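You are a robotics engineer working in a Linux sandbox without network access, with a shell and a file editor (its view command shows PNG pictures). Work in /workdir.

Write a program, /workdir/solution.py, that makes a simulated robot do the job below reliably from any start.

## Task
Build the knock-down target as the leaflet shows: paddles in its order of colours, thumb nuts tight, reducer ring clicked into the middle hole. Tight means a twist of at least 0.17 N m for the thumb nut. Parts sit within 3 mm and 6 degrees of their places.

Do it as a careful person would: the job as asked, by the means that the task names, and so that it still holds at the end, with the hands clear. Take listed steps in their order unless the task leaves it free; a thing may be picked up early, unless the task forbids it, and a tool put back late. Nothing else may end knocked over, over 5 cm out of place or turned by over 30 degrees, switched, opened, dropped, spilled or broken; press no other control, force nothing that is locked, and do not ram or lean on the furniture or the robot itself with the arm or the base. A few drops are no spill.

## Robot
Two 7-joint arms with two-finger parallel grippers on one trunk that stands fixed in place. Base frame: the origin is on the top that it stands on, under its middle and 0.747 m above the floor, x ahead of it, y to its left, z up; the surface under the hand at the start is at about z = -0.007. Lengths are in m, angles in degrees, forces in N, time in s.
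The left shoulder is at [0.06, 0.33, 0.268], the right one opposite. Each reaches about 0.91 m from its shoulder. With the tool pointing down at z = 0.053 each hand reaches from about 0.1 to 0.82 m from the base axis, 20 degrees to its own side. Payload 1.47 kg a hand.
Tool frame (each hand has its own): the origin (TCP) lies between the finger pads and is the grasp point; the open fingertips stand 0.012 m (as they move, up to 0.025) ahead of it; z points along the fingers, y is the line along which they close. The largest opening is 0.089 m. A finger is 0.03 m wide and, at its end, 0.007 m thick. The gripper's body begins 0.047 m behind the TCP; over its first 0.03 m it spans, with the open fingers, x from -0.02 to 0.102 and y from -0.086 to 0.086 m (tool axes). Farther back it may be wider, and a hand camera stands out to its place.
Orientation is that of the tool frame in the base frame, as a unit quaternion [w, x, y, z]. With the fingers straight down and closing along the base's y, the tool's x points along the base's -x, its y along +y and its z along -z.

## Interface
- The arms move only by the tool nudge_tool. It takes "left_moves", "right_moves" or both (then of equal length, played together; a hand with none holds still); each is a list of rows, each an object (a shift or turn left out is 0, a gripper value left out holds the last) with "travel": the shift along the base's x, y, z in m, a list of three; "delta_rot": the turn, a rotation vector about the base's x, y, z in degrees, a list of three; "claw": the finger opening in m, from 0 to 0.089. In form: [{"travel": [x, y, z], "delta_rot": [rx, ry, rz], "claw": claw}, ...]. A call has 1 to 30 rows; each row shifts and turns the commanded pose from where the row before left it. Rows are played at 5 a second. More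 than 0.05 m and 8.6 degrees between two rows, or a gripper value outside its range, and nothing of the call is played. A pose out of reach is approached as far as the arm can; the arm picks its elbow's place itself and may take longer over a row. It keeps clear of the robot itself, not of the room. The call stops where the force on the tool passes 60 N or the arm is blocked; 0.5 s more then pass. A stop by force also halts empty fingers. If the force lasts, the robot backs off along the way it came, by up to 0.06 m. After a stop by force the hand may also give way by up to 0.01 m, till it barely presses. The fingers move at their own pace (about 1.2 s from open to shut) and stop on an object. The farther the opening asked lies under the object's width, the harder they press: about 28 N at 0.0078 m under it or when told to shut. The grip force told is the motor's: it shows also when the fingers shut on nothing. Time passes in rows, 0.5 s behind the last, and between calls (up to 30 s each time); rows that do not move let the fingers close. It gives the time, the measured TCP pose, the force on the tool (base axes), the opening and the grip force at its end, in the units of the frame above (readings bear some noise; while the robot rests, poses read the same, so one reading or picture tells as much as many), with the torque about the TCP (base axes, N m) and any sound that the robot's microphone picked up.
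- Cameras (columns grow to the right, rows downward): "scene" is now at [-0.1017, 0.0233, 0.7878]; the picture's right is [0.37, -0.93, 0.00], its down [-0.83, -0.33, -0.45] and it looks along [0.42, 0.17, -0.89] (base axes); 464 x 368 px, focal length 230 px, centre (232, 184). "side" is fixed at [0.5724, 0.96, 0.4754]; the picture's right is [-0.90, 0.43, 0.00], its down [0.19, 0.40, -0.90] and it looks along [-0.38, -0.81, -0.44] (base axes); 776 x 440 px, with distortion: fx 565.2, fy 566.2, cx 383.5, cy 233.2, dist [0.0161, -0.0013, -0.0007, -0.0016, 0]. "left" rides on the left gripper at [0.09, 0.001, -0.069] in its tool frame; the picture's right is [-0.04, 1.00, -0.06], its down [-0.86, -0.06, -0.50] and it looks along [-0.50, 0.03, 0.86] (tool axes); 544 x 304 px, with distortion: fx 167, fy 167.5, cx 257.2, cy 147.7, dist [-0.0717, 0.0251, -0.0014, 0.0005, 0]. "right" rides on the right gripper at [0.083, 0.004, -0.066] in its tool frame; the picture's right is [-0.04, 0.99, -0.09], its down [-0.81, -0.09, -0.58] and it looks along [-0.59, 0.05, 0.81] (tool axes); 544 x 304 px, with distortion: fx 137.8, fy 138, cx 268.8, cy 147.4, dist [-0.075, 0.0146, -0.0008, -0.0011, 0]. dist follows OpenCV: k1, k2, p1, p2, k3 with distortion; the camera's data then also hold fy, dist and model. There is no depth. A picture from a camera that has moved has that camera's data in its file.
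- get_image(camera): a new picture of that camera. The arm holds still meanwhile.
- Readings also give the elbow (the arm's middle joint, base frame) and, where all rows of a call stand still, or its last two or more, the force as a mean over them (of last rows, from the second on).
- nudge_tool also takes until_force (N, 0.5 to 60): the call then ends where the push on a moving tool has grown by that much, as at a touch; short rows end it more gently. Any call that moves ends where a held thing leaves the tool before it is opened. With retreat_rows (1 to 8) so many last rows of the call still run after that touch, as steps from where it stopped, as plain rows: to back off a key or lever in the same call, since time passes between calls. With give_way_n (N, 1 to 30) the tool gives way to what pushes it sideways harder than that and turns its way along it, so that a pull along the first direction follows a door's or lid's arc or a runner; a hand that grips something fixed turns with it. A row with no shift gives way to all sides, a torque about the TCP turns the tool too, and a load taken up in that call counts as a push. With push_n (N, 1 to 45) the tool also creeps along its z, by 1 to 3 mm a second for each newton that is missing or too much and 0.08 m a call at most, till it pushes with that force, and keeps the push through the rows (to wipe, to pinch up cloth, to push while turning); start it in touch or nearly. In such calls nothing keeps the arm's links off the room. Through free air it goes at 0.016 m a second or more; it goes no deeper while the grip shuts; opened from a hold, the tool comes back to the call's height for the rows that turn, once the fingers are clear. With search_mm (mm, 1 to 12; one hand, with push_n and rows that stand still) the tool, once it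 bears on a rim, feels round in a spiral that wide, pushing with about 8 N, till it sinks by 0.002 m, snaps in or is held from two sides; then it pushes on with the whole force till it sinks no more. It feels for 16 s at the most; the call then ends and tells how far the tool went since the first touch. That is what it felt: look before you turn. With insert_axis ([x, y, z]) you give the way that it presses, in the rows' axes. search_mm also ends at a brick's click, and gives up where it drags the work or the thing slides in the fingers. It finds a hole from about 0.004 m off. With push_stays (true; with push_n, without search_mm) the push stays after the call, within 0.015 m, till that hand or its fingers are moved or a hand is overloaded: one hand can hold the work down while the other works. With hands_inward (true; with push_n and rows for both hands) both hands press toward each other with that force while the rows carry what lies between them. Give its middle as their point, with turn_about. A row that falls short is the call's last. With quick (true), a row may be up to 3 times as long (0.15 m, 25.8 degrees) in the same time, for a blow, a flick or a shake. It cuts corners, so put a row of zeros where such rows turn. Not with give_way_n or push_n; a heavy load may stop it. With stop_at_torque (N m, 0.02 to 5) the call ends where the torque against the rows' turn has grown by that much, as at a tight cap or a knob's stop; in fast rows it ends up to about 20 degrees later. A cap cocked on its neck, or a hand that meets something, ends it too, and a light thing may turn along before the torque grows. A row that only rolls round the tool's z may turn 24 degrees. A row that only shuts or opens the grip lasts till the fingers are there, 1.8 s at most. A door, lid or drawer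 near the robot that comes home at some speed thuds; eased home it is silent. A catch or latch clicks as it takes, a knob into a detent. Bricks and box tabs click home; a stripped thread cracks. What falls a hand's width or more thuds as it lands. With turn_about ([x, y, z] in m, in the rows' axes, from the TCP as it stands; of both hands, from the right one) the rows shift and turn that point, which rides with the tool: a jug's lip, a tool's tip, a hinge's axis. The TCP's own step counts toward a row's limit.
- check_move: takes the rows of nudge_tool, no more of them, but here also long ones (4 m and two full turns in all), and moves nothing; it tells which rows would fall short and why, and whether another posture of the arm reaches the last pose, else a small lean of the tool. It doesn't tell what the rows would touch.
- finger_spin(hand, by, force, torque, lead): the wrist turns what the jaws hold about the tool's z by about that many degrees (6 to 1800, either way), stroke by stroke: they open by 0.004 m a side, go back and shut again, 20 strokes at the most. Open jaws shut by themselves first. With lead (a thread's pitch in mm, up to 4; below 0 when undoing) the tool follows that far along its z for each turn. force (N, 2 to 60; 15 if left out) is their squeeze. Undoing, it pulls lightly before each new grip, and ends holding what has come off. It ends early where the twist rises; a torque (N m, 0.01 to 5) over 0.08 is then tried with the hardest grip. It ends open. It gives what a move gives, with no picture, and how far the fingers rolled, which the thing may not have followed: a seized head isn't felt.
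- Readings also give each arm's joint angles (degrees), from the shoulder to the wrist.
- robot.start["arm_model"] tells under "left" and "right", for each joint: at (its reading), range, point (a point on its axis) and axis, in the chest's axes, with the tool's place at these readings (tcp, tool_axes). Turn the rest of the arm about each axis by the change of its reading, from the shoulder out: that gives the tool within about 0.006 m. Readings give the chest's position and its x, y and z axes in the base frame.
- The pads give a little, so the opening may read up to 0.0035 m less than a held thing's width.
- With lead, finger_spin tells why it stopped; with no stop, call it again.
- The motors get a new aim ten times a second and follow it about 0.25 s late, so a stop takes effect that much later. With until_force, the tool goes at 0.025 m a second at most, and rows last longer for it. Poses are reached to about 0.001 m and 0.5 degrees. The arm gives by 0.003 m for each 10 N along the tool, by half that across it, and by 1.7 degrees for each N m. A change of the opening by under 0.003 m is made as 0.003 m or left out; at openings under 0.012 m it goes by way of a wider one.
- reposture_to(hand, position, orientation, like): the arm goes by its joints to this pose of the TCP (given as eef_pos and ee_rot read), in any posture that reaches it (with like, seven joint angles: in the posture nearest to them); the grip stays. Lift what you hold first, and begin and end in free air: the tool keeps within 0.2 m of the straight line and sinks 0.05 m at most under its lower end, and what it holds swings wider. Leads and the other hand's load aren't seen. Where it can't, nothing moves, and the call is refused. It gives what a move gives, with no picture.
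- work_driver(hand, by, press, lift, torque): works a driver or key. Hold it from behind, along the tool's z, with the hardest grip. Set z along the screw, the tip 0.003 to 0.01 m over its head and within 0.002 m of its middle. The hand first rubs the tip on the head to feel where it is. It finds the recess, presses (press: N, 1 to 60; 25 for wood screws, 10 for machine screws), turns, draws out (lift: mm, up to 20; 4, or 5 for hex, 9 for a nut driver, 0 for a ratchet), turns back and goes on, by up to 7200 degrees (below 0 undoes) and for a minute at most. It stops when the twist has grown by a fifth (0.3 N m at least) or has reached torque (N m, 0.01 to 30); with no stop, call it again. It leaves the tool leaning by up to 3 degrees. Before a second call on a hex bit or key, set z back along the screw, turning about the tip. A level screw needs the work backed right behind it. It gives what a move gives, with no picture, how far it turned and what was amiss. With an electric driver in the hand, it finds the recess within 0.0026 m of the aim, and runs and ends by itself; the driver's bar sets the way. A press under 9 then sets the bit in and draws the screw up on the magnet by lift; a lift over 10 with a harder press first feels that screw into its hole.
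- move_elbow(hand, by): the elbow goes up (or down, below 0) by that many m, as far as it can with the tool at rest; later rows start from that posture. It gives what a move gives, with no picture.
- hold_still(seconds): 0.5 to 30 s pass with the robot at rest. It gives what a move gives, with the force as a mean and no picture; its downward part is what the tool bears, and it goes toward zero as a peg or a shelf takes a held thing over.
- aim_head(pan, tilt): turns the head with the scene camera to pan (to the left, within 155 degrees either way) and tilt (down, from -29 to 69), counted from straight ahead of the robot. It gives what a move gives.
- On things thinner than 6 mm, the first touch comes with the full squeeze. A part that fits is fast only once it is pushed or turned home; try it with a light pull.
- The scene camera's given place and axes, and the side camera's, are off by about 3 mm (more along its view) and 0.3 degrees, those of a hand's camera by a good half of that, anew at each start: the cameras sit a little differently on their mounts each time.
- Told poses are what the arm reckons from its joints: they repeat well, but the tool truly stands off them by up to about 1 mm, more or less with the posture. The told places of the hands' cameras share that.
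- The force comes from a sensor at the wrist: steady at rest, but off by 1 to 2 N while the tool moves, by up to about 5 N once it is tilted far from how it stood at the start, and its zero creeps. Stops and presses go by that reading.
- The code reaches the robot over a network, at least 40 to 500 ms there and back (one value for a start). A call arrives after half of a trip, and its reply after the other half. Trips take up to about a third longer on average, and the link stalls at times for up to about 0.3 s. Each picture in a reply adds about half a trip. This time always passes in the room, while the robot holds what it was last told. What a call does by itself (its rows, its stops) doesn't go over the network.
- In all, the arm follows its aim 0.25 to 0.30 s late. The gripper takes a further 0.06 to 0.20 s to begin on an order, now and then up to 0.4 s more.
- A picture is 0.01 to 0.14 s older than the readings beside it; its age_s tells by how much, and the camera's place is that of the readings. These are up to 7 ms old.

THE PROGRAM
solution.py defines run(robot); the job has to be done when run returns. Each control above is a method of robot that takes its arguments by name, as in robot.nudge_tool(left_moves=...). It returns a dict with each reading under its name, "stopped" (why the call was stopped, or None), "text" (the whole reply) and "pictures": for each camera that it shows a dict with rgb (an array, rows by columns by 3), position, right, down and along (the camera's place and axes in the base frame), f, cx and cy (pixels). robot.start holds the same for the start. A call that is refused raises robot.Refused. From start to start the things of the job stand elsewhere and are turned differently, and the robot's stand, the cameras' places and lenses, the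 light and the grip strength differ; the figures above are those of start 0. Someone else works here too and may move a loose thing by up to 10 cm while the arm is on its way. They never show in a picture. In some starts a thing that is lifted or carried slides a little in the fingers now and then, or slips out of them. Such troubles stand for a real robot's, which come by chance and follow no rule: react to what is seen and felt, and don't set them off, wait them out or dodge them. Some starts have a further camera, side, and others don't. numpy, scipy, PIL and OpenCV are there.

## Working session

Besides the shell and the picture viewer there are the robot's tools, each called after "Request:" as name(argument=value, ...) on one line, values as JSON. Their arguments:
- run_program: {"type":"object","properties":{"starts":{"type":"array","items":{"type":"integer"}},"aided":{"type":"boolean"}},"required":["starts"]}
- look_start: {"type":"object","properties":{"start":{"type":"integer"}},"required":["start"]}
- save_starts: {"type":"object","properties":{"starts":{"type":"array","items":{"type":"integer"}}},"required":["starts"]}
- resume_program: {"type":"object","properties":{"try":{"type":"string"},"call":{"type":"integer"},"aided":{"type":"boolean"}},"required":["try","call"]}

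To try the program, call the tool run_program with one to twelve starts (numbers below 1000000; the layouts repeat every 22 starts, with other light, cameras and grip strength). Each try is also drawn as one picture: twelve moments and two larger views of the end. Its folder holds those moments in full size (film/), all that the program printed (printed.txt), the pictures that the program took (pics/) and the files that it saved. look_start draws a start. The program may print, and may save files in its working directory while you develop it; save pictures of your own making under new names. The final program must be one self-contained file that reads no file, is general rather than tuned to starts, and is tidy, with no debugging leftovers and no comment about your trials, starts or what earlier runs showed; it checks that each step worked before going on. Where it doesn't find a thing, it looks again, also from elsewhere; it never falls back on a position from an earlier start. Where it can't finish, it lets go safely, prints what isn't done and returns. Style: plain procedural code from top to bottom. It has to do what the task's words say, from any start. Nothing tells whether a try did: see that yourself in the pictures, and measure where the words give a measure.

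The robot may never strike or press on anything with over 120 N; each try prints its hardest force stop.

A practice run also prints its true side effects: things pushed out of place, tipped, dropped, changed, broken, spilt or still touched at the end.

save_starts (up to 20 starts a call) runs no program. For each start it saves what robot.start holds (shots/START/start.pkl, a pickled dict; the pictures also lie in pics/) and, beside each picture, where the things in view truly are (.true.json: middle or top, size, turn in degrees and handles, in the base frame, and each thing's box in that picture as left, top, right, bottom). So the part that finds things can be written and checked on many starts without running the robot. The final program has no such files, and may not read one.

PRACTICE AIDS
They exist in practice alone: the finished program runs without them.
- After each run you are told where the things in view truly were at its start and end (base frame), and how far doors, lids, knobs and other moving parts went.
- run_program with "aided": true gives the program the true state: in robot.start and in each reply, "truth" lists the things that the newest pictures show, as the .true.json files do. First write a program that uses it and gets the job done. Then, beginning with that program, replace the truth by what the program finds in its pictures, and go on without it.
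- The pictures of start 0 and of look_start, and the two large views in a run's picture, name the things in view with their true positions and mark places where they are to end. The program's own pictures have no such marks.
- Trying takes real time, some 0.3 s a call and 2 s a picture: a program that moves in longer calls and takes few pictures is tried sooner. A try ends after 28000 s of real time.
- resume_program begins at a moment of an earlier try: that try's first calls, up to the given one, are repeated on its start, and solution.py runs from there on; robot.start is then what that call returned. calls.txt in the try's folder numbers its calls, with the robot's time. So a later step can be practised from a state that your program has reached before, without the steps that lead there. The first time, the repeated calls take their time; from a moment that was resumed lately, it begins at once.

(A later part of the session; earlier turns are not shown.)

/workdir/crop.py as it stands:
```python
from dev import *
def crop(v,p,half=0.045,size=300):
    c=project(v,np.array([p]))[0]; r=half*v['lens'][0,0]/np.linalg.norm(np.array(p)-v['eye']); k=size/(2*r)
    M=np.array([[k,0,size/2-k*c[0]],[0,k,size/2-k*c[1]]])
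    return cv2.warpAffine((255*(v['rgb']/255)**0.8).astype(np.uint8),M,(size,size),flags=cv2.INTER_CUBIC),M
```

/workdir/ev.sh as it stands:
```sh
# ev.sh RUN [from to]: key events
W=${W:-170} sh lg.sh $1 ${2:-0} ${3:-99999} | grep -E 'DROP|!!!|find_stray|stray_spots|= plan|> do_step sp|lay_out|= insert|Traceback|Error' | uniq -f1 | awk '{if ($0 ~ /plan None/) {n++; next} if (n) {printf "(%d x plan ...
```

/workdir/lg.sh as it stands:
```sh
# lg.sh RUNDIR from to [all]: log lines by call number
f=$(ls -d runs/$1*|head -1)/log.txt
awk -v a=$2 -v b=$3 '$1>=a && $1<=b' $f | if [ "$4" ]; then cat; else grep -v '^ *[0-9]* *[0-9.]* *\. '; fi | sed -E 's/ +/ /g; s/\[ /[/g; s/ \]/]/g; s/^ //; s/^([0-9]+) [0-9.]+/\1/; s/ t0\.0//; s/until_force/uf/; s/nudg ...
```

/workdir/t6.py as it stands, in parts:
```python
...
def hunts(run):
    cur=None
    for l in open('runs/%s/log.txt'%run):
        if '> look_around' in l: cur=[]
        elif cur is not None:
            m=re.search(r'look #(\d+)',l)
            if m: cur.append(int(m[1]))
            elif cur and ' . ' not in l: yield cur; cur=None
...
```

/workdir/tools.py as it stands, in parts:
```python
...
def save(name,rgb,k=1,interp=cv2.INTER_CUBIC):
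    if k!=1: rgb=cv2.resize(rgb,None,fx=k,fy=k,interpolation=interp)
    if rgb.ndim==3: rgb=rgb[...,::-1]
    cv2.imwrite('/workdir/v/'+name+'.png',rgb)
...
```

```bash
cd /workdir; for s in 6 8 10; do echo == $s; sh ev.sh 021_start$s | grep -v 'do_step\|> lay_out' | grep -vE 'plan (left|right) grasp (\[[^]]*\]).*release \2' | sed 's/array//g; s/[()]//g; s/\., / /g' | cut -c1-135; done
```

```text
== 6
100 = plan left grasp [226. 101.1 43.9] y-135.0 release [381. 287.9 51.3] y-91.8 t0.0 checks 3
113 DROP spacer 0.9662195257350168
114 !!! carry the spacer slipped out of the fingers
193 = plan right grasp [212.6 339.6 42.7] y0.0 t20.0 release [385.9 283.2 50.] y-46.7 t20.0 checks 36
207 !!! carry the spacer slipped out of the fingers
261 = plan left grasp [382. 323.5 43.9] y-75.0 release [380.9 288.2 51.3] y-91.7 t0.0 checks 3
268 !!! pick the spacer is no longer where it was seen
310 = stray_spots [[382 314.], [134 328.], [358 428.], [328 -360.], [620 530.], [334 550.]]
332 = find_stray None
355 = find_stray [382.5 337.7 6.1] y-90.0 t90.0 merit 0.78 True TRUE [382. 321.] y-180.0 t90 z[-0.005, 0.014]
2 x plan None 433 !!! lay_out no hand can take the spacer as it lies
477 = stray_spots [[382 320.], [296 -234.], [364 426.], [56 -2.], [132 320.], [184 560.]]
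499 = find_stray [97.8 271.5 3.9] y-0.8 t90.0 merit 0.34 True TRUE [179. 222.] y157.0 t0 z[-0.002, 0.031]
2 x plan None 573 !!! lay_out no hand can take the spacer as it lies
618 = plan right grasp [219.7 178.4 43.9] y165.0 release [380.9 288.4 51.3] y163.3 t0.0 checks 3
638 = insert True [0.2 0.3 12.2] r[-0.1 0.1 0.2]
648 = plan right grasp [178.6 222.6 43.9] y-30.0 release [283.4 290.5 51.3] y-61.7 t0.0 checks 4
661 DROP spacer 0.23023151609326353
662 !!! carry the spacer slipped out of the fingers
699 = stray_spots [[228 250.], [382 322.], [134 322.], [366 426.], [192 558.], [296 -234.]]
715 = find_stray [210.9 249.9 5.9] y2.4 t90.0 merit 0.90 True TRUE [227. 251.] y92.0 t90 z[-0.005, 0.014]
2 x plan None 789 !!! lay_out no hand can take the spacer as it lies
830 = stray_spots [[228 250.], [618 532.], [290 -232.], [356 428.], [314 -332.], [136 322.]]
846 = find_stray [211.3 249.7 5.9] y3.0 t90.0 merit 0.89 True TRUE [227. 251.] y92.0 t90 z[-0.005, 0.014]
2 x plan None 920 !!! lay_out no hand can take the spacer as it lies
961 = stray_spots [[230 252.], [382 318.], [328 -360.], [116 282.], [54 -14.], [184 558.]]
980 = find_stray [243.8 251.4 6.] y-177.1 t90.0 merit 0.91 True TRUE [227. 251.] y92.0 t90 z[-0.005, 0.014]
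2 x plan None 1054 !!! lay_out no hand can take the spacer as it lies
1095 = stray_spots [[230 250.], [382 322.], [298 -234.], [134 320.], [628 532.], [188 560.]]
1111 = find_stray [211.2 249.7 5.8] y3.5 t90.0 merit 0.90 True TRUE [227. 251.] y92.0 t90 z[-0.005, 0.014]
2 x plan None 1185 !!! lay_out no hand can take the spacer as it lies
1226 = stray_spots [[230 250.], [382 320.], [296 -234.], [362 426.], [134 322.], [56 2.]]
1242 = find_stray [211.1 249.9 5.6] y2.7 t90.0 merit 0.90 True TRUE [227. 251.] y92.0 t90 z[-0.005, 0.014]
1265 = find_stray [210.7 250. 6.1] y2.6 t90.0 merit 0.91 True TRUE [227. 251.] y92.0 t90 z[-0.005, 0.014]
1288 = find_stray [382.6 304.7 6.3] y90.2 t90.0 merit 0.83 True TRUE [382. 321.] y-180.0 t90 z[-0.005, 0.014]
2 x plan None 1366 !!! lay_out no hand can take the spacer as it lies
1402 = stray_spots [[230 250.], [382 324.], [288 -232.], [134 322.], [362 426.], [318 -332.]]
1421 = find_stray [243.7 251.5 6.3] y-177.2 t90.0 merit 0.91 True TRUE [227. 251.] y92.0 t90 z[-0.005, 0.014]
2 x plan None 1495 !!! lay_out no hand can take the spacer as it lies
1536 = stray_spots [[230 252.], [382 318.], [132 322.], [328 -360.], [366 428.], [192 556.]]
1552 = find_stray [211.1 249.6 6.2] y2.9 t90.0 merit 0.90 True TRUE [227. 251.] y92.0 t90 z[-0.005, 0.014]
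1575 = find_stray [211.2 250.1 5.7] y2.9 t90.0 merit 0.92 True TRUE [227. 251.] y92.0 t90 z[-0.005, 0.014]
1598 = find_stray [382.5 305.1 6.2] y90.1 t90.0 merit 0.82 True TRUE [382. 321.] y-180.0 t90 z[-0.005, 0.014]
2 x plan None 1676 !!! lay_out no hand can take the spacer as it lies
== 8
99 = plan left grasp [226.2 67.4 46.2] y-135.0 release [399.7 273.5 54.5] y-93.3 t0.0 checks 3
112 DROP spacer 0.08004814345209965
113 !!! carry the spacer slipped out of the fingers
154 = stray_spots [[234 68.], [132 294.], [208 584.], [358 394.], [134 620.], [60 -4.]]
176 = find_stray [134.2 314.5 4.3] y-90.9 t90.0 merit 0.40 True TRUE [232. 242.] y173.0 t0 z[0.0, 0.037]
2 x plan None 250 !!! lay_out no hand can take the spacer as it lies
290 = stray_spots [[234 66.], [134 294.], [212 586.], [340 390.], [60 -8.], [296 658.]]
312 = find_stray [134.1 313.2 3.9] y-90.7 t90.0 merit 0.41 True TRUE [232. 242.] y173.0 t0 z[0.0, 0.037]
2 x plan None 386 !!! lay_out no hand can take the spacer as it lies
426 = stray_spots [[0 4.], [234 68.], [202 590.], [132 308.], [130 618.], [338 388.]]
448 = find_stray [134.1 311.3 3.7] y-91.1 t90.0 merit 0.44 True TRUE [232. 242.] y173.0 t0 z[0.0, 0.037]
2 x plan None 522 !!! lay_out no hand can take the spacer as it lies
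562 = stray_spots [[234 68.], [210 582.], [132 622.], [134 304.], [358 394.], [60 -2.]]
584 = find_stray [134.2 313.9 3.6] y-91.5 t90.0 merit 0.46 True TRUE [232. 242.] y173.0 t0 z[0.0, 0.037]
607 = find_stray [228.2 47.5 3.1] y60.4 t90.0 merit 0.31 True TRUE [227. 68.] y-29.0 t90 z[-0.003, 0.018]
2 x plan None 659 !!! lay_out no hand can take the spacer as it lies
703 = stray_spots [[234 68.], [132 620.], [208 584.], [132 302.], [364 396.], [60 -4.]]
725 = find_stray [133.8 316.7 3.7] y-89.9 t90.0 merit 0.43 True TRUE [232. 242.] y173.0 t0 z[0.0, 0.037]
748 = find_stray [236.2 84.2 6.9] y-119.0 t90.0 merit 0.36 True TRUE [227. 68.] y-29.0 t90 z[-0.003, 0.018]
760 = plan left grasp [217.9 51.2 29.5] y-119.0 t28.0 release [118.2 85.4 37.7] y-14.0 t62.0 checks 13
781 = plan left grasp [223.7 10.7 46.2] y-105.0 release [399.9 273.4 54.5] y-78.5 t0.0 checks 4
801 = insert True [0.3 0.3 14.7] r[0.1 -0.2 0.]
815 = plan right grasp [232.5 242. 46.2] y-15.0 release [290.2 279.9 54.5] y-63.7 t0.0 checks 4
828 DROP spacer 0.585378089497086
829 !!! carry the spacer slipped out of the fingers
867 = stray_spots [[236 288.], [134 302.], [208 584.], [132 620.], [358 394.], [60 -6.]]
889 = find_stray [250.4 286.2 6.8] y168.7 t90.0 merit 0.85 True TRUE [232. 290.] y79.0 t90 z[-0.003, 0.018]
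6 x plan None 969 !!! lay_out no hand can take the spacer as it lies
1009 = stray_spots [[238 288.], [132 290.], [210 584.], [348 392.], [136 622.], [60 -8.]]
1031 = find_stray [250.3 286.1 7.] y168.0 t90.0 merit 0.87 True TRUE [232. 290.] y79.0 t90 z[-0.003, 0.018]
6 x plan None 1111 !!! lay_out no hand can take the spacer as it lies
1151 = stray_spots [[234 288.], [0 4.], [200 598.], [128 618.], [132 306.], [336 388.]]
1173 = find_stray [214.9 293.5 7.1] y-11.8 t90.0 merit 0.86 True TRUE [232. 290.] y79.0 t90 z[-0.003, 0.018]
6 x plan None 1253 !!! lay_out no hand can take the spacer as it lies
1293 = stray_spots [[232 290.], [208 584.], [134 306.], [364 396.], [60 -4.], [136 620.]]
1315 = find_stray [214.5 293.3 7.1] y-11.4 t90.0 merit 0.84 True TRUE [232. 290.] y79.0 t90 z[-0.003, 0.018]
6 x plan None 1395 !!! lay_out no hand can take the spacer as it lies
1435 = stray_spots [[232 290.], [208 584.], [132 300.], [364 396.], [134 622.], [60 -4.]]
1457 = find_stray [250.3 286. 7.1] y167.8 t90.0 merit 0.86 True TRUE [232. 290.] y79.0 t90 z[-0.003, 0.018]
6 x plan None 1537 !!! lay_out no hand can take the spacer as it lies
1577 = stray_spots [[236 288.], [134 294.], [212 584.], [136 622.], [358 394.], [434 -350.]]
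1599 = find_stray [215. 293.3 6.9] y-11.1 t90.0 merit 0.89 True TRUE [232. 290.] y79.0 t90 z[-0.003, 0.018]
6 x plan None 1679 !!! lay_out no hand can take the spacer as it lies
1719 = stray_spots [[234 288.], [0 4.], [200 596.], [132 304.], [132 620.], [338 388.]]
1741 = find_stray [250.3 286. 6.9] y168.4 t90.0 merit 0.86 True TRUE [232. 290.] y79.0 t90 z[-0.003, 0.018]
1758 = find_stray [215.1 293.1 7.3] y-11.4 t90.0 merit 0.86 True TRUE [232. 290.] y79.0 t90 z[-0.003, 0.018]
1778 = plan right grasp [200.5 155.6 46.2] y-15.0 release [290.1 280. 54.5] y-63.4 t0.0 checks 23
1799 = insert True [-0.7 -2. -0.2] r[2.3 -0.9 -0.1]
1825 = plan right grasp [140.1 79.8 46.2] y75.0 release [277.2 55.9 54.5] y56.8 t0.0 checks 3
1838 DROP spacer 0.7091716272654681
1839 !!! carry the spacer slipped out of the fingers
1876 = stray_spots [[236 288.], [208 582.], [134 302.], [132 620.], [362 396.], [60 -2.]]
1898 = find_stray None
1915 = find_stray [214.5 293.6 7.4] y-12.1 t90.0 merit 0.86 True TRUE [232. 290.] y79.0 t90 z[-0.003, 0.018]
1935 = plan right grasp [189.5 85.1 46.2] y75.0 release [276.5 56.7 54.5] y56.5 t0.0 checks 23
1955 = insert True [-0.2 -0. 14.8] r[0.1 0.2 0.]
1984 = stray_spots [[236 288.], [210 582.], [134 620.], [358 394.], [136 330.], [60 -2.]]
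2000 = find_stray [250.3 285.7 6.9] y167.8 t90.0 merit 0.86 True TRUE [232. 290.] y79.0 t90 z[-0.003, 0.018]
2039 = stray_spots [[242 286.], [210 584.], [136 302.], [132 622.], [342 390.], [296 658.]]
2058 = find_stray [250.4 286.1 7.3] y168.5 t90.0 merit 0.86 True TRUE [232. 290.] y79.0 t90 z[-0.003, 0.018]
2097 = stray_spots [[234 288.], [0 2.], [202 590.], [132 620.], [134 334.], [358 394.]]
2113 = find_stray [214.6 293.2 6.8] y-11.0 t90.0 merit 0.85 True TRUE [232. 290.] y79.0 t90 z[-0.003, 0.018]
2152 = stray_spots [[236 288.], [208 584.], [364 396.], [134 308.], [134 618.], [58 -10.]]
2168 = find_stray [214.7 293.5 7.2] y-12.1 t90.0 merit 0.84 True TRUE [232. 290.] y79.0 t90 z[-0.003, 0.018]
2198 = find_stray [214.6 293.7 6.9] y-11.8 t90.0 merit 0.88 True TRUE [232. 290.] y79.0 t90 z[-0.003, 0.018]
2224 = stray_spots [[238 288.], [208 586.], [134 302.], [132 620.], [362 396.], [60 -2.]]
2240 = find_stray [214.6 293.4 7.1] y-11.9 t90.0 merit 0.87 True TRUE [232. 290.] y79.0 t90 z[-0.003, 0.018]
2279 = stray_spots [[240 286.], [136 300.], [212 584.], [134 622.], [344 390.], [296 654.]]
2298 = find_stray [250.2 285.8 7.1] y168.3 t90.0 merit 0.88 True TRUE [232. 290.] y79.0 t90 z[-0.003, 0.018]
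2337 = stray_spots [[232 290.], [0 4.], [206 584.], [336 388.], [130 302.], [60 -2.]]
2353 = find_stray [215.1 293.5 7.1] y-12.0 t90.0 merit 0.87 True TRUE [232. 290.] y79.0 t90 z[-0.003, 0.018]
== 10
96 = plan right grasp [288.3 211.7 45.4] y150.0 release [456.7 183. 53.3] y153.3 t0.0 checks 3
109 DROP spacer 0.1947996769310697
110 !!! carry the spacer slipped out of the fingers
148 = stray_spots [[332 272.], [54 -8.], [414 578.], [270 480.], [306 532.], [418 344.]]
170 = find_stray [340.5 291.4 7.] y-114.7 t90.0 merit 0.91 True TRUE [334. 275.] y155.0 t90 z[-0.01, 0.011]
179 = plan left grasp [325.1 257.9 29.5] y-114.7 t28.0 release [256.2 137.8 36.8] y80.3 t62.0 checks 8
201 = plan left grasp [260. 160. 45.4] y-114.7 release [456.7 183.2 53.3] y-101.7 t0.0 checks 4
222 = insert True [-0.4 0. -0.] r[-1.3 -2.1 -0.3]
232 = plan left grasp [257.8 16.2 45.4] y-105.0 release [354.5 204.7 53.3] y-71.6 t0.0 checks 4
245 DROP spacer 0.23364917556519738
246 !!! carry the spacer slipped out of the fingers
293 = plan right grasp [255.4 240.9 45.4] y-15.0 release [353.8 204.7 53.3] y-71.7 t0.0 checks 3
315 = insert True [0.4 -0.1 12.5] r[-0.2 0.3 -0.]
341 = plan right grasp [164.5 150.7 45.4] y75.0 release [309.6 -5.6 53.3] y48.3 t0.0 checks 3
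354 DROP spacer 0.20489442389790224
355 !!! carry the spacer slipped out of the fingers
392 = stray_spots [[306 532.], [54 -4.], [416 578.], [414 346.], [140 318.], [634 408.]]
414 = find_stray None
431 = find_stray [418. 565.1 9.6] y-124.2 t60.6 merit 0.47 True TRUE [353. 205.] y93.0 t0 z[0.001, 0.037]
442 = plan left grasp [396.1 552.8 44.7] y-110.5 t26.3 release [261.6 202.4 36.8] y-94.2 t62.0 checks 15
449 !!! pick the fingers did not get hold of the spacer
490 = stray_spots [[54 -4.], [314 536.], [418 578.], [414 346.], [140 320.], [634 410.]]
512 = find_stray [317.7 53.3 12.5] y156.4 t90.0 merit 0.38 True TRUE [302. 61.] y105.0 t73 z[-0.009, 0.021]
536 = plan left grasp [284.4 61. 35.6] y151.0 t24.8 release [263.6 183.7 33.6] y-98.6 t70.0 checks 20
543 !!! pick the fingers did not get hold of the spacer
590 = plan right grasp [197. 107.2 45.4] y75.0 release [310.2 -5.5 53.3] y48.3 t0.0 checks 3
604 !!! carry the spacer slipped out of the fingers
642 = stray_spots [[54 -6.], [416 576.], [414 346.], [302 532.], [268 480.], [140 320.]]
664 = find_stray [211. 128. 7.2] y-25.7 t90.0 merit 0.54 True TRUE [227. 121.] y64.0 t90 z[-0.01, 0.011]
1 x plan None 679 = plan left grasp [212.3 127.3 31.1] y154.3 t20.0 release [230.4 141.6 33.6] y-115.7 t70.0 checks 4
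690 !!! carry the spacer slipped out of the fingers
731 = stray_spots [[54 -8.], [416 578.], [308 532.], [246 158.], [268 480.], [450 334.]]
753 = find_stray [241.5 143.3 6.9] y81.0 t90.0 merit 0.78 True TRUE [245. 161.] y-9.0 t90 z[-0.01, 0.011]
773 = plan right grasp [247.3 179.6 29.4] y81.0 t28.0 release [61. 88.1 36.8] y-159.0 t62.0 checks 22
794 = plan right grasp [40. 80. 45.4] y96.0 release [310.4 -5.7 53.3] y48.4 t0.0 checks 4
817 = insert True [-0.2 -0.5 -0.5] r[3.1 -2.8 0.3]
846 = stray_spots [[54 -8.], [306 532.], [418 576.], [420 344.], [628 410.], [138 324.]]
859 = find_stray [14.9 8.3 4.5] y-19.3 t35.1 merit 0.42 True TRUE [300. 57.] y103.0 t73 z[-0.009, 0.021]
2 x plan None 1362 !!! lay_out no hand can take the spacer as it lies
1391 = stray_spots [[54 -6.], [416 578.], [314 536.], [420 344.], [142 320.], [306 54.]]
1404 = find_stray [21.6 -0.9 14.5] y15.6 t35.6 merit 0.42 True TRUE [300. 57.] y103.0 t73 z[-0.009, 0.021]
2 x plan None 1955 !!! lay_out no hand can take the spacer as it lies
1993 = plan left grasp [324. 523.7 45.4] y120.0 release [413.2 -27. 53.3] y48.3 t0.0 checks 3
2000 !!! pick the spacer is no longer where it was seen
2030 = stray_spots [[54 -2.], [306 532.], [416 578.], [414 346.], [698 398.], [140 318.]]
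2043 = find_stray [25.2 6. 21.4] y-35.7 t34.9 merit 0.54 True TRUE [300. 57.] y103.0 t73 z[-0.009, 0.021]
1 x plan None 2409 = plan right grasp [46.2 -9.1 58.6] y14.9 t34.9 release [100. -80. 45.4] y24.3 checks 102
2415 !!! pick the fingers did not get hold of the spacer
2441 = stray_spots [[416 580.], [54 0.], [414 346.], [306 532.], [624 410.], [140 316.]]
2463 = find_stray [425.1 575.5 21.2] y-123.7 t90.0 merit 0.44 True TRUE [353. 205.] y93.0 t0 z[0.001, 0.037]
2475 = plan left grasp [395.3 551.1 40.7] y-108.8 t40.1 release [261.5 202.5 36.8] y-93.7 t62.0 checks 11
2482 !!! pick the fingers did not get hold of the spacer
2512 = stray_spots [[54 -2.], [314 534.], [422 582.], [462 124.], [418 344.], [142 314.]]
2525 = find_stray [9.5 15.3 4.] y-36.3 t39.0 merit 0.39 True TRUE [300. 57.] y103.0 t73 z[-0.009, 0.021]
2 x plan None 2965 !!! lay_out no hand can take the spacer as it lies
2994 = stray_spots [[348 -256.], [54 -12.], [414 346.], [416 578.], [300 532.], [620 412.]]
3016 = find_stray [426.2 574.9 25.] y-139.5 t90.0 merit 0.44 True TRUE [353. 205.] y93.0 t0 z[0.001, 0.037]
3026 = plan left grasp [390.9 559.6 44.5] y-124.7 t40.1 release [261.8 202.4 36.8] y-94.5 t62.0 checks 9
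3033 !!! pick the fingers did not get hold of the spacer
```

```bash
cd /workdir && W=220 sh lg.sh 021_start1 192 200 all; W=220 sh lg.sh 021_start2 675 683 all;  W=220 sh lg.sh 021_start2 1252 1268 all; W=220 sh lg.sh 021_start2 1286 1300 all
```

```text
192 = plan right grasp [412.3 263.3 30.4] y165.2 t28.0 release [161.8 -45.7 38.] y165.2 t62.0 checks 8
192 > pick right spacer 
193 . r 1 [297.7 210. 190.2] y66.2 t0.2 F [0.1, 0.1, -0.2] M [-0.03, 0.02, 0.0] g 0.0696 0.0 E-0/51 
194 . r 16 [411.7 263.1 180.5] y165.4 t28.3 F [0.3, -0.2, 0.5] M [0.04, 0.07, 0.02] g 0.0696 0.0 E2/44 
195 . r 2 [412.8 262.6 115.7] y165.3 t28.2 F [0.5, -0.4, -0.2] M [0.05, 0.05, 0.03] g 0.0696 0.2 E2/42 
196 . r 1 [412.2 262.6 114.9] y165.3 t28.2 F [0.5, -0.4, -0.1] M [0.04, 0.06, 0.03] g 0.0264 0.1 E2/42 
197 . r 13 uf: 6 [412.8 262.9 50.3] y165.4 t27.8 F [0.6, -0.4, 0.2] M [0.05, 0.07, 0.03] g 0.0264 0.1 E3/40 
198 . r 7 uf: 6 [412.5 264. 34.2] y165.3 t27.8 F [0.2, 0.0, 0.9] M [0.05, 0.09, 0.01] g 0.0264 0.3 E3/39 @7 TOUCH
198 !!! pick the fingers did not get hold of the spacer
198 > back_off
199 . r 1 [411.7 263.2 33.7] y165.3 t27.8 F [0.5, -0.5, 0.2] M [0.08, 0.06, 0.02] g 0.0324 0.1 E3/39 
200 . r 4 [411.4 263. 169.7] y165.3 t27.7 F [0.2, -0.1, 0.0] M [0.02, 0.04, 0.01] g 0.0324 0.0 E3/44 
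200 > do_step spacer (53, 108, 8)
200 > hover spacer (53, 108, 8)
200 > ready left
200 > park right
675 = plan left grasp [204.5 145.7 31.] y-102.0 t28.0 release [162.5 -58.8 38.2] y-177.0 t62.0 checks 6
675 > pick left spacer 
676 . l 1 [328.4 169. 190.2] y-31.1 t0.1 F [-0.7, -0.4, 0.7] M [0.07, -0.13, 0.01] g 0.07 0.1 E-10/53 
677 . l 13 [204.5 145.9 180.4] y-101.8 t28.1 F [-1.2, -0.2, 0.2] M [0.02, -0.17, -0.08] g 0.07 0.0 E-11/53 
678 . l 2 [203.9 145.2 115.8] y-101.7 t28.2 F [-0.5, -0.9, 0.3] M [0.08, -0.08, -0.02] g 0.07 0.0 E-10/54 
679 . l 1 [204.1 145.4 115.7] y-101.9 t27.9 F [-0.9, -0.2, 0.6] M [-0.01, -0.13, -0.05] g 0.0268 0.1 E-10/54 
680 . l 13 uf: 6 [204.6 145.4 50.7] y-102.2 t27.7 F [-1.5, -0.4, 0.6] M [0.01, -0.19, -0.08] g 0.0268 0.1 E-6/56 
681 . l 7 uf: 6 [204.9 144.8 42.9] y-102.2 t27.6 F [-0.9, 0.0, 0.5] M [-0.03, -0.12, -0.06] g 0.0268 0.0 E-5/56 @5 TOUCH
681 !!! pick the fingers did not get hold of the spacer
681 > back_off
682 . l 1 [204.5 145.4 43.2] y-102.3 t28.0 F [-1.0, -0.7, 1.6] M [-0.01, -0.13, -0.06] g 0.0328 0.1 E-4/56 
683 . l 4 [204.3 146.4 169.9] y-102.1 t28.0 F [-0.6, -0.4, 0.4] M [0.03, -0.09, -0.03] g 0.0328 0.0 E-11/53 
683 > do_step spacer (-53, 108, 8)
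683 > hover spacer (-53, 108, 8)
683 > ready right
683 > park left
1252 = plan left grasp [204.5 145.5 30.7] y-101.9 t28.0 release [102. 75.4 38.2] y168.1 t62.0 checks 11
1252 > pick left spacer 
1253 . l 1 [328.8 168.4 189.9] y-31.1 t0.1 F [-1.8, -0.3, 0.8] M [0.04, -0.28, 0.0] g 0.07 0.1 E-10/54 
1254 . l 13 [203.9 146. 181.1] y-101.7 t28.1 F [-1.7, 0.0, 1.1] M [-0.07, -0.22, -0.12] g 0.07 0.1 E-11/53 
1255 . l 2 [204.6 145.3 115.8] y-101.7 t28.2 F [-1.6, -0.1, 1.0] M [-0.05, -0.2, -0.1] g 0.07 0.0 E-10/54 
1256 . l 1 [204.7 145.2 115.6] y-101.8 t28.1 F [-1.7, -0.1, 0.9] M [-0.04, -0.22, -0.12] g 0.0272 0.1 E-10/54 
1257 . l 14 uf: 6 [204.1 145.2 50.7] y-101.9 t27.9 F [-1.9, -0.4, 0.9] M [0.0, -0.25, -0.13] g 0.0272 0.0 E-6/56 
1258 . l 7 uf: 6 [204.3 146.4 30.4] y-101.9 t27.9 F [-1.6, -0.1, 1.0] M [-0.04, -0.19, -0.1] g 0.0272 0.1 E-2/56 
1259 . l 1 [204.4 146.4 30.4] y-102.4 t28.0 F [-1.6, -0.2, 0.8] M [-0.03, -0.21, -0.11] g 0.0156 18.2 E-2/56 
1260 . l 5 [204.1 146.5 115.2] y-102.4 t27.8 F [-1.3, 0.0, 0.7] M [-0.06, -0.17, -0.09] g 0.0156 18.1 E-10/54 TRUE [208. 165.] y-12.0 t90 z[0.076, 0.098]
1260 > set_down left
1261 . l 1 [204.1 146.4 122.7] y-102.3 t27.8 F [-1.4, -0.1, 0.9] M [-0.05, -0.18, -0.1] g 0.0156 18.5 E-10/54 TRUE [208. 165.] y-12.0 t90 z[0.083, 0.106]
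1261 > carry left
1262 = way_round []
1263 . l 23 [102.8 75. 122.] y168.7 t62.1 F [-1.6, -0.5, 0.4] M [0.0, -0.23, -0.11] g 0.0156 18.3 E5/55 TRUE [82. 79.] y-34.0 t180 z[0.077, 0.116]
1264 . l 15 uf: 6 [101.5 75.5 49.3] y168.9 t62.0 F [-1.7, -0.4, 1.1] M [-0.02, -0.32, -0.1] g 0.0156 18.7 E8/52 TRUE [81. 80.] y-34.0 t180 z[0.005, 0.043]
1265 . l 14 uf: 5 [102.2 75.4 39.1] y168.8 t62.0 F [-1.7, -0.6, 1.3] M [-0.01, -0.27, -0.1] g 0.0156 18.2 E8/51 TRUE [81. 79.] y-34.0 t179 z[-0.005, 0.033] @10 TOUCH
1265 > let_go left
1266 . l 1 [102.1 75.6 39.] y168.5 t62.0 F [-1.9, -0.2, 0.8] M [-0.02, -0.28, -0.08] g 0.0232 0.0 E8/51 
1267 . l 5 [101.9 74.6 129.3] y168.3 t61.9 F [-1.5, -0.1, 0.8] M [-0.03, -0.25, -0.06] g 0.0232 0.0 E5/55 
1267 > ready right
1267 > park left
1268 . l 5 [101.9 75.1 299.9] y168.4 t61.7 F [-1.8, -0.3, 0.5] M [0.0, -0.25, -0.1] g 0.0232 0.0 E0/57 
1286 . r 14 uf: 6 [166. 161.1 66.4] y-15.1 t0.1 F [0.0, 0.1, 0.5] M [-0.02, 0.01, -0.01] g 0.0272 0.2 E0/52 
1287 . r 7 uf: 6 [166.3 160.6 46.8] y-15.1 t0.1 F [-0.1, 0.4, 0.5] M [-0.06, -0.02, -0.01] g 0.0272 0.1 E0/52 
1288 . r 1 [166.2 160.4 46.7] y-15.1 t0.1 F [-0.2, 0.1, 0.4] M [-0.03, -0.02, -0.01] g 0.0168 19.7 E0/52 
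1289 . r 5 [165.3 160.6 130.9] y-15.1 t0.1 F [0.0, 0.0, 0.1] M [0.0, 0.0, -0.01] g 0.0168 19.7 E-0/54 TRUE [165. 161.] y-161.0 t0 z[0.079, 0.117]
1289 > carry right
1290 = way_round [array([225., 320.]), array([226., 279.])]
1291 . r 12 [267.3 280.4 131.2] y-57.2 t0.2 F [0.0, -0.2, 0.4] M [0.02, 0.01, -0.02] g 0.0168 19.4 E1/46 TRUE [267. 281.] y157.0 t0 z[0.079, 0.117]
1291 > insert right spacer (-53, 108, 8)
1293 = look #153
1293 = fit back sup 0.98 d [-0.2 -0.1 0.] r[0. 0. -0.1] at [328.4 168.7 0.] y2.4 TRUE [328. 169.] y-87.0 t0 z[-0.005, 0.056]
1294 . r 3 uf: 6 [267.6 280.5 116.6] y-57.8 t0.3 F [-0.1, 0.0, 0.4] M [0.0, 0.0, -0.01] g 0.0168 20.1 E1/46 TRUE [267. 281.] y156.0 t0 z[0.064, 0.103]
1295 . r 1 [267.5 280.6 112.7] y-57.8 t0.3 F [-0.3, 0.1, 0.5] M [-0.01, -0.05, -0.01] g 0.0168 19.4 E1/45 TRUE [267. 281.] y156.0 t0 z[0.061, 0.099]
1296 . r 30 uf: 6 [267.9 281.1 93.6] y-57.8 t0.3 F [-0.6, 0.0, 1.2] M [0.01, -0.07, -0.02] g 0.0168 19.6 E1/45 TRUE [268. 281.] y156.0 t0 z[0.041, 0.08] @21 TOUCH
1297 . r 8 push_n: 8 [267.9 281.1 93.5] y-57.8 t0.2 F [-1.5, -1.8, 7.5] M [-0.08, 0.05, -0.01] g 0.0168 19.8 E1/45 TRUE [268. 281.] y156.0 t0 z[0.041, 0.079]
1298 . r 8 push_n: 8, search_mm: 4 [267.3 280.8 55.] y-57.7 t0.8 F [-0.9, 0.0, 1.1] M [-0.04, -0.04, -0.01] g 0.0168 19.6 E1/44 TRUE [267. 281.] y155.0 t1 z[0.003, 0.041] the right tool went since the first touch: [-0.00
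1298 = insert True [-0.3 0.3 -0.2] r[0.7 -0.5 -0.1]
1298 > let_go right
1299 . r 1 [267.3 280.9 55.] y-57.7 t0.9 F [-0.3, 0.2, 0.5] M [-0.04, -0.05, -0.01] g 0.0248 0.1 E1/44 
1300 . r 5 [267.6 281.2 144.9] y-57.7 t0.9 F [0.0, -0.1, 0.4] M [0.02, 0.01, -0.02] g 0.0248 0.2 E1/46 
```

```bash
cd /workdir && W=260 sh lg.sh 021_start6 203 208 all; echo; W=260 sh lg.sh 021_start10 600 605 all; echo; W=260 sh lg.sh 021_start10 684 691 all; echo; W=200 sh lg.sh 021_start5 548 565 all;  echo; W=200 sh lg.sh 021_start1 483 485 all; sed -n 555,563p runs/021_start5/calls.txt | cut -c1-300
```

```text
203 . r 7 uf: 6 [213.8 338.9 42.3] y-0.1 t20.1 F [0.0, 0.1, 0.1] M [-0.01, -0.02, 0.01] g 0.0247 0.0 E-3/34 
204 . r 1 [213.9 338.9 42.6] y0.1 t19.6 F [0.2, 0.1, 0.0] M [-0.01, 0.01, 0.0] g 0.0148 23.4 E-3/34 
205 . r 5 [213.6 338.9 126.2] y-0.1 t19.6 F [0.4, 0.2, -0.2] M [0.0, 0.05, 0.0] g 0.0148 23.0 E-3/36 TRUE [206. 339.] y173.0 t0 z[0.082, 0.115]
205 > carry right
206 = way_round [array([238., 55.]), array([412., 50.]), array([419., 282.])]
207 . r 30 [232.2 125.6 128.4] y-13.8 t19.9 F [0.3, -0.3, 0.0] M [0.04, 0.04, 0.0] g 0.0057 0.2 E-1/54 TRUE [220. 178.] y153.0 t0 z[-0.002, 0.031] heard: thud @10 the held thing left the tool
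207 !!! carry the spacer slipped out of the fingers
207 > back_off
208 . r 1 [232.4 125.6 128.3] y-13.7 t19.8 F [0.2, 0.4, 0.1] M [-0.05, 0.01, 0.02] g 0.0117 0.1 E-1/54 

600 . r 7 uf: 6 [197.5 107. 45.7] y75.2 t0.2 F [-0.3, -0.4, 0.3] M [0.07, -0.07, -0.02] g 0.026 0.2 E-2/53 
601 . r 1 [197.6 107. 45.8] y75.2 t0.2 F [-0.2, -0.4, 0.3] M [0.09, -0.07, -0.02] g 0.0148 23.3 E-2/53 
602 . r 5 [197.4 107.5 130.4] y75.2 t0.3 F [-0.6, -0.4, -0.2] M [0.08, -0.1, -0.02] g 0.0148 23.0 E-1/55 TRUE [198. 108.] y142.0 t0 z[0.078, 0.114]
602 > carry right
603 = way_round [array([271., 2.])]
604 . r 8 [257.9 21.2 130.3] y58.0 t0.1 F [-0.6, -0.4, 0.0] M [0.07, -0.1, -0.01] g 0.006 0.1 E0/56 TRUE [300. 57.] y104.0 t73 z[-0.009, 0.021] @6 the held thing left the tool
604 !!! carry the spacer slipped out of the fingers
604 > back_off
605 . r 1 [258.1 21.2 130.5] y58.0 t0.1 F [-0.6, -0.4, 0.0] M [0.07, -0.1, -0.01] g 0.012 0.0 E0/56 

684 . l 13 uf: 6 [212.4 127.3 51.1] y154.2 t19.6 F [-1.0, -0.5, 0.0] M [0.07, -0.14, 0.07] g 0.026 0.0 E8/54 
685 . l 7 uf: 6 [212.3 127.7 31.1] y154.3 t20.0 F [-0.8, -0.7, 0.2] M [0.1, -0.12, 0.08] g 0.026 0.1 E6/56 
686 . l 1 [212.4 127.7 31.1] y154.3 t20.0 F [-0.8, -0.6, 0.3] M [0.08, -0.1, 0.07] g 0.0148 21.1 E6/56 
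687 . l 5 [211.8 127.5 115.8] y154.2 t19.9 F [-0.3, -0.3, -0.4] M [0.04, -0.06, 0.04] g 0.0148 21.4 E15/46 TRUE [227. 121.] y65.0 t90 z[0.075, 0.096]
687 > set_down left
688 . l 1 [212.4 127.6 118.8] y154.2 t19.9 F [-0.4, -0.6, -0.3] M [0.09, -0.06, 0.05] g 0.0148 21.4 E15/46 TRUE [227. 121.] y65.0 t90 z[0.078, 0.099]
688 > carry left
689 = way_round []
690 . l 23 [216. 130.1 119.3] y171.0 t3.4 F [-0.2, -0.5, 0.1] M [0.08, -0.03, 0.04] g 0.0064 0.0 E15/50 TRUE [245. 161.] y-9.0 t90 z[-0.01, 0.011] @5 the held thing left the tool
690 !!! carry the spacer slipped out of the fingers
690 > back_off
691 . l 1 [215.9 130.1 119.2] y171.0 t3.4 F [-0.3, -0.5, 0.1] M [0.07, -0.04, 0.03] g 0.0125 0.0 E15/50 

548 . r 22 [225.8 325.9 129.3] y-46.2 t20.0 F [-0.5, -0.8, 0.8] M [0.11, -0.05, -0.06] g 0.0278 0.0 E-0/46 TRUE [209. 380.] y-107.0 t90 z[-0.007, 0.013] heard: thud left the tool
548 !!! carry the spacer slipped out of the fingers
548 > back_off
549 . r 1 [225.4 325.8 129.2] y-46.2 t20.0 F [-0.8, -0.7, 0.8] M [0.1, -0.09, -0.06] g 0.0337 0.0 E-0/46 
550 . r 2 [224.9 325.8 169.9] y-46.2 t19.9 F [-1.1, -0.8, 0.5] M [0.11, -0.11, -0.08] g 0.0337 0.0 E-0/47 
550 > do_step spacer (-53, 108, 8)
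550 > hover spacer (-53, 108, 8)
550 > ready right
551 . r 1 [224.6 325.9 169.6] y-46.2 t20.0 F [-0.9, -0.8, 0.4] M [0.11, -0.09, -0.09] g 0.0337 0.0 E-0/47 
552 . r 17 [296. 240.7 190.] y67.8 t0.1 F [-0.7, -0.7, 0.8] M [0.13, -0.1, 0.02] g 0.0337 0.1 E-0/49 
553 . repos r 0 [296. 240.9 189.7] y67.8 t0.3 F [-0.6, -0.6, 0.8] M [0.12, -0.06, 0.02] g 0.0337 0.0 E-0/49 
555 > ready left
555 > park right
556 . r 4 [295.3 240.7 300.2] y67.8 t0.3 F [-0.7, -0.8, 0.8] M [0.15, -0.1, 0.0] g 0.0337 0.0 E-0/49 
557 . repos r 0 [420.1 -398.5 399.8] y60.0 t0.2 F [-0.6, -0.9, 0.6] M [0.16, -0.06, 0.0] g 0.0337 0.1 E-0/56 
558 . repos l 0 [319.2 640.3 449.6] y50.1 t0.1 F [-0.1, 0.2, 0.1] M [-0.03, -0.02, 0.0] g 0.0233 0.1 E0/57 
559 . repos l 0 [294.6 241.2 319.6] y-20.7 t0.2 F [-0.2, -0.2, 0.4] M [0.03, -0.04, 0.0] g 0.0233 0.0 E-0/51 
560 . l 4 [295.8 241.3 190.9] y-20.7 t0.1 F [-0.5, -0.7, 0.1] M [0.09, -0.08, 0.0] g 0.0233 0.1 E-0/52 
561 . repos l 0 [295.9 241.1 189.6] y-20.8 t0.3 F [-0.3, -0.4, 0.1] M [0.04, -0.05, 0.0] g 0.0233 0.0 E-12/50 
563 = plan None checks 5
563 !!! hover no hand gets above the spacer
563 > back_off
564 . l 1 [296. 241.1 189.8] y-20.8 t0.2 F [-0.4, -0.4, 0.0] M [0.05, -0.06, 0.0] g 0.0292 0.1 E-12/50 
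564 > do_step spacer (-53, 108, 8)
564 > hover spacer (-53, 108, 8)
564 > ready right
564 > park left
565 . l 4 [295.1 241.2 300.5] y-20.7 t0.1 F [-0.4, -0.4, 0.1] M [0.04, -0.07, 0.0] g 0.0292 0.1 E-12/49 

483 . l 1 [449.2 253.5 115.2] y-14.7 t27.9 F [-0.8, -0.4, 0.9] M [0.06, -0.16, -0.03] g 0.0264 0.0 E6/52 
484 . l 14 uf: 6 [449.8 253.2 104.6] y-14.7 t27.9 F [-0.7, -0.4, 0.9] M [0.06, -0.14, -0.03] g 0.0264 0.1 E6/52 @4 TOUCH
484 !!! pick the fingers did not get hold of the spacer
484 > back_off
485 . l 1 [449.8 253.2 104.6] y-14.7 t27.9 F [-0.7, -0.4, 0.9] M [0.05, -0.14, -0.03] g 0.0324 0.1 E6/52 
555 649.7 s check_move
556 651.4 s nudge_tool
557 654.7 s reposture_to
558 658.1 s reposture_to
559 660.4 s reposture_to
560 662.0 s nudge_tool
561 664.4 s reposture_to
562 664.8 s check_move
563 665.0 s check_move
```

```bash
cd /workdir && cat > t7.py <<'EOF'
from t6 import *
def truespots(v,kind,pred=lambda t:True): return [t for t in v['truth'] if kind in t['name'].split() and pred(t)]
if __name__=='__main__':
    rows=[]
    for run,i,p in [('021_start8',4,(.227,.068,.008)),('021_start10',3,(.301,.059,.012)),('021_start10',4,(.227,.121,.008)),('021_start1',0,(.431,.258,.008))]:
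        ks=list(hunts(run))[i]; V=[lv(run,k) for k in ks]; print(run,ks,V[0]['lens'][0,0])
        rows.append(np.hstack([crop(v,p,0.05,250)[0] for v in V]+[np.zeros((250,250,3),np.uint8)]*(5-len(V))))
    save('a',np.vstack(rows))
EOF
python t7.py
```

```text
021_start8 [72, 73, 74, 75, 76] 139.3
021_start10 [79, 80, 81, 82, 83] 154.5
021_start10 [102, 103, 104, 105, 106] 154.5
021_start1 [28, 29, 30, 31, 32] 240.6
```

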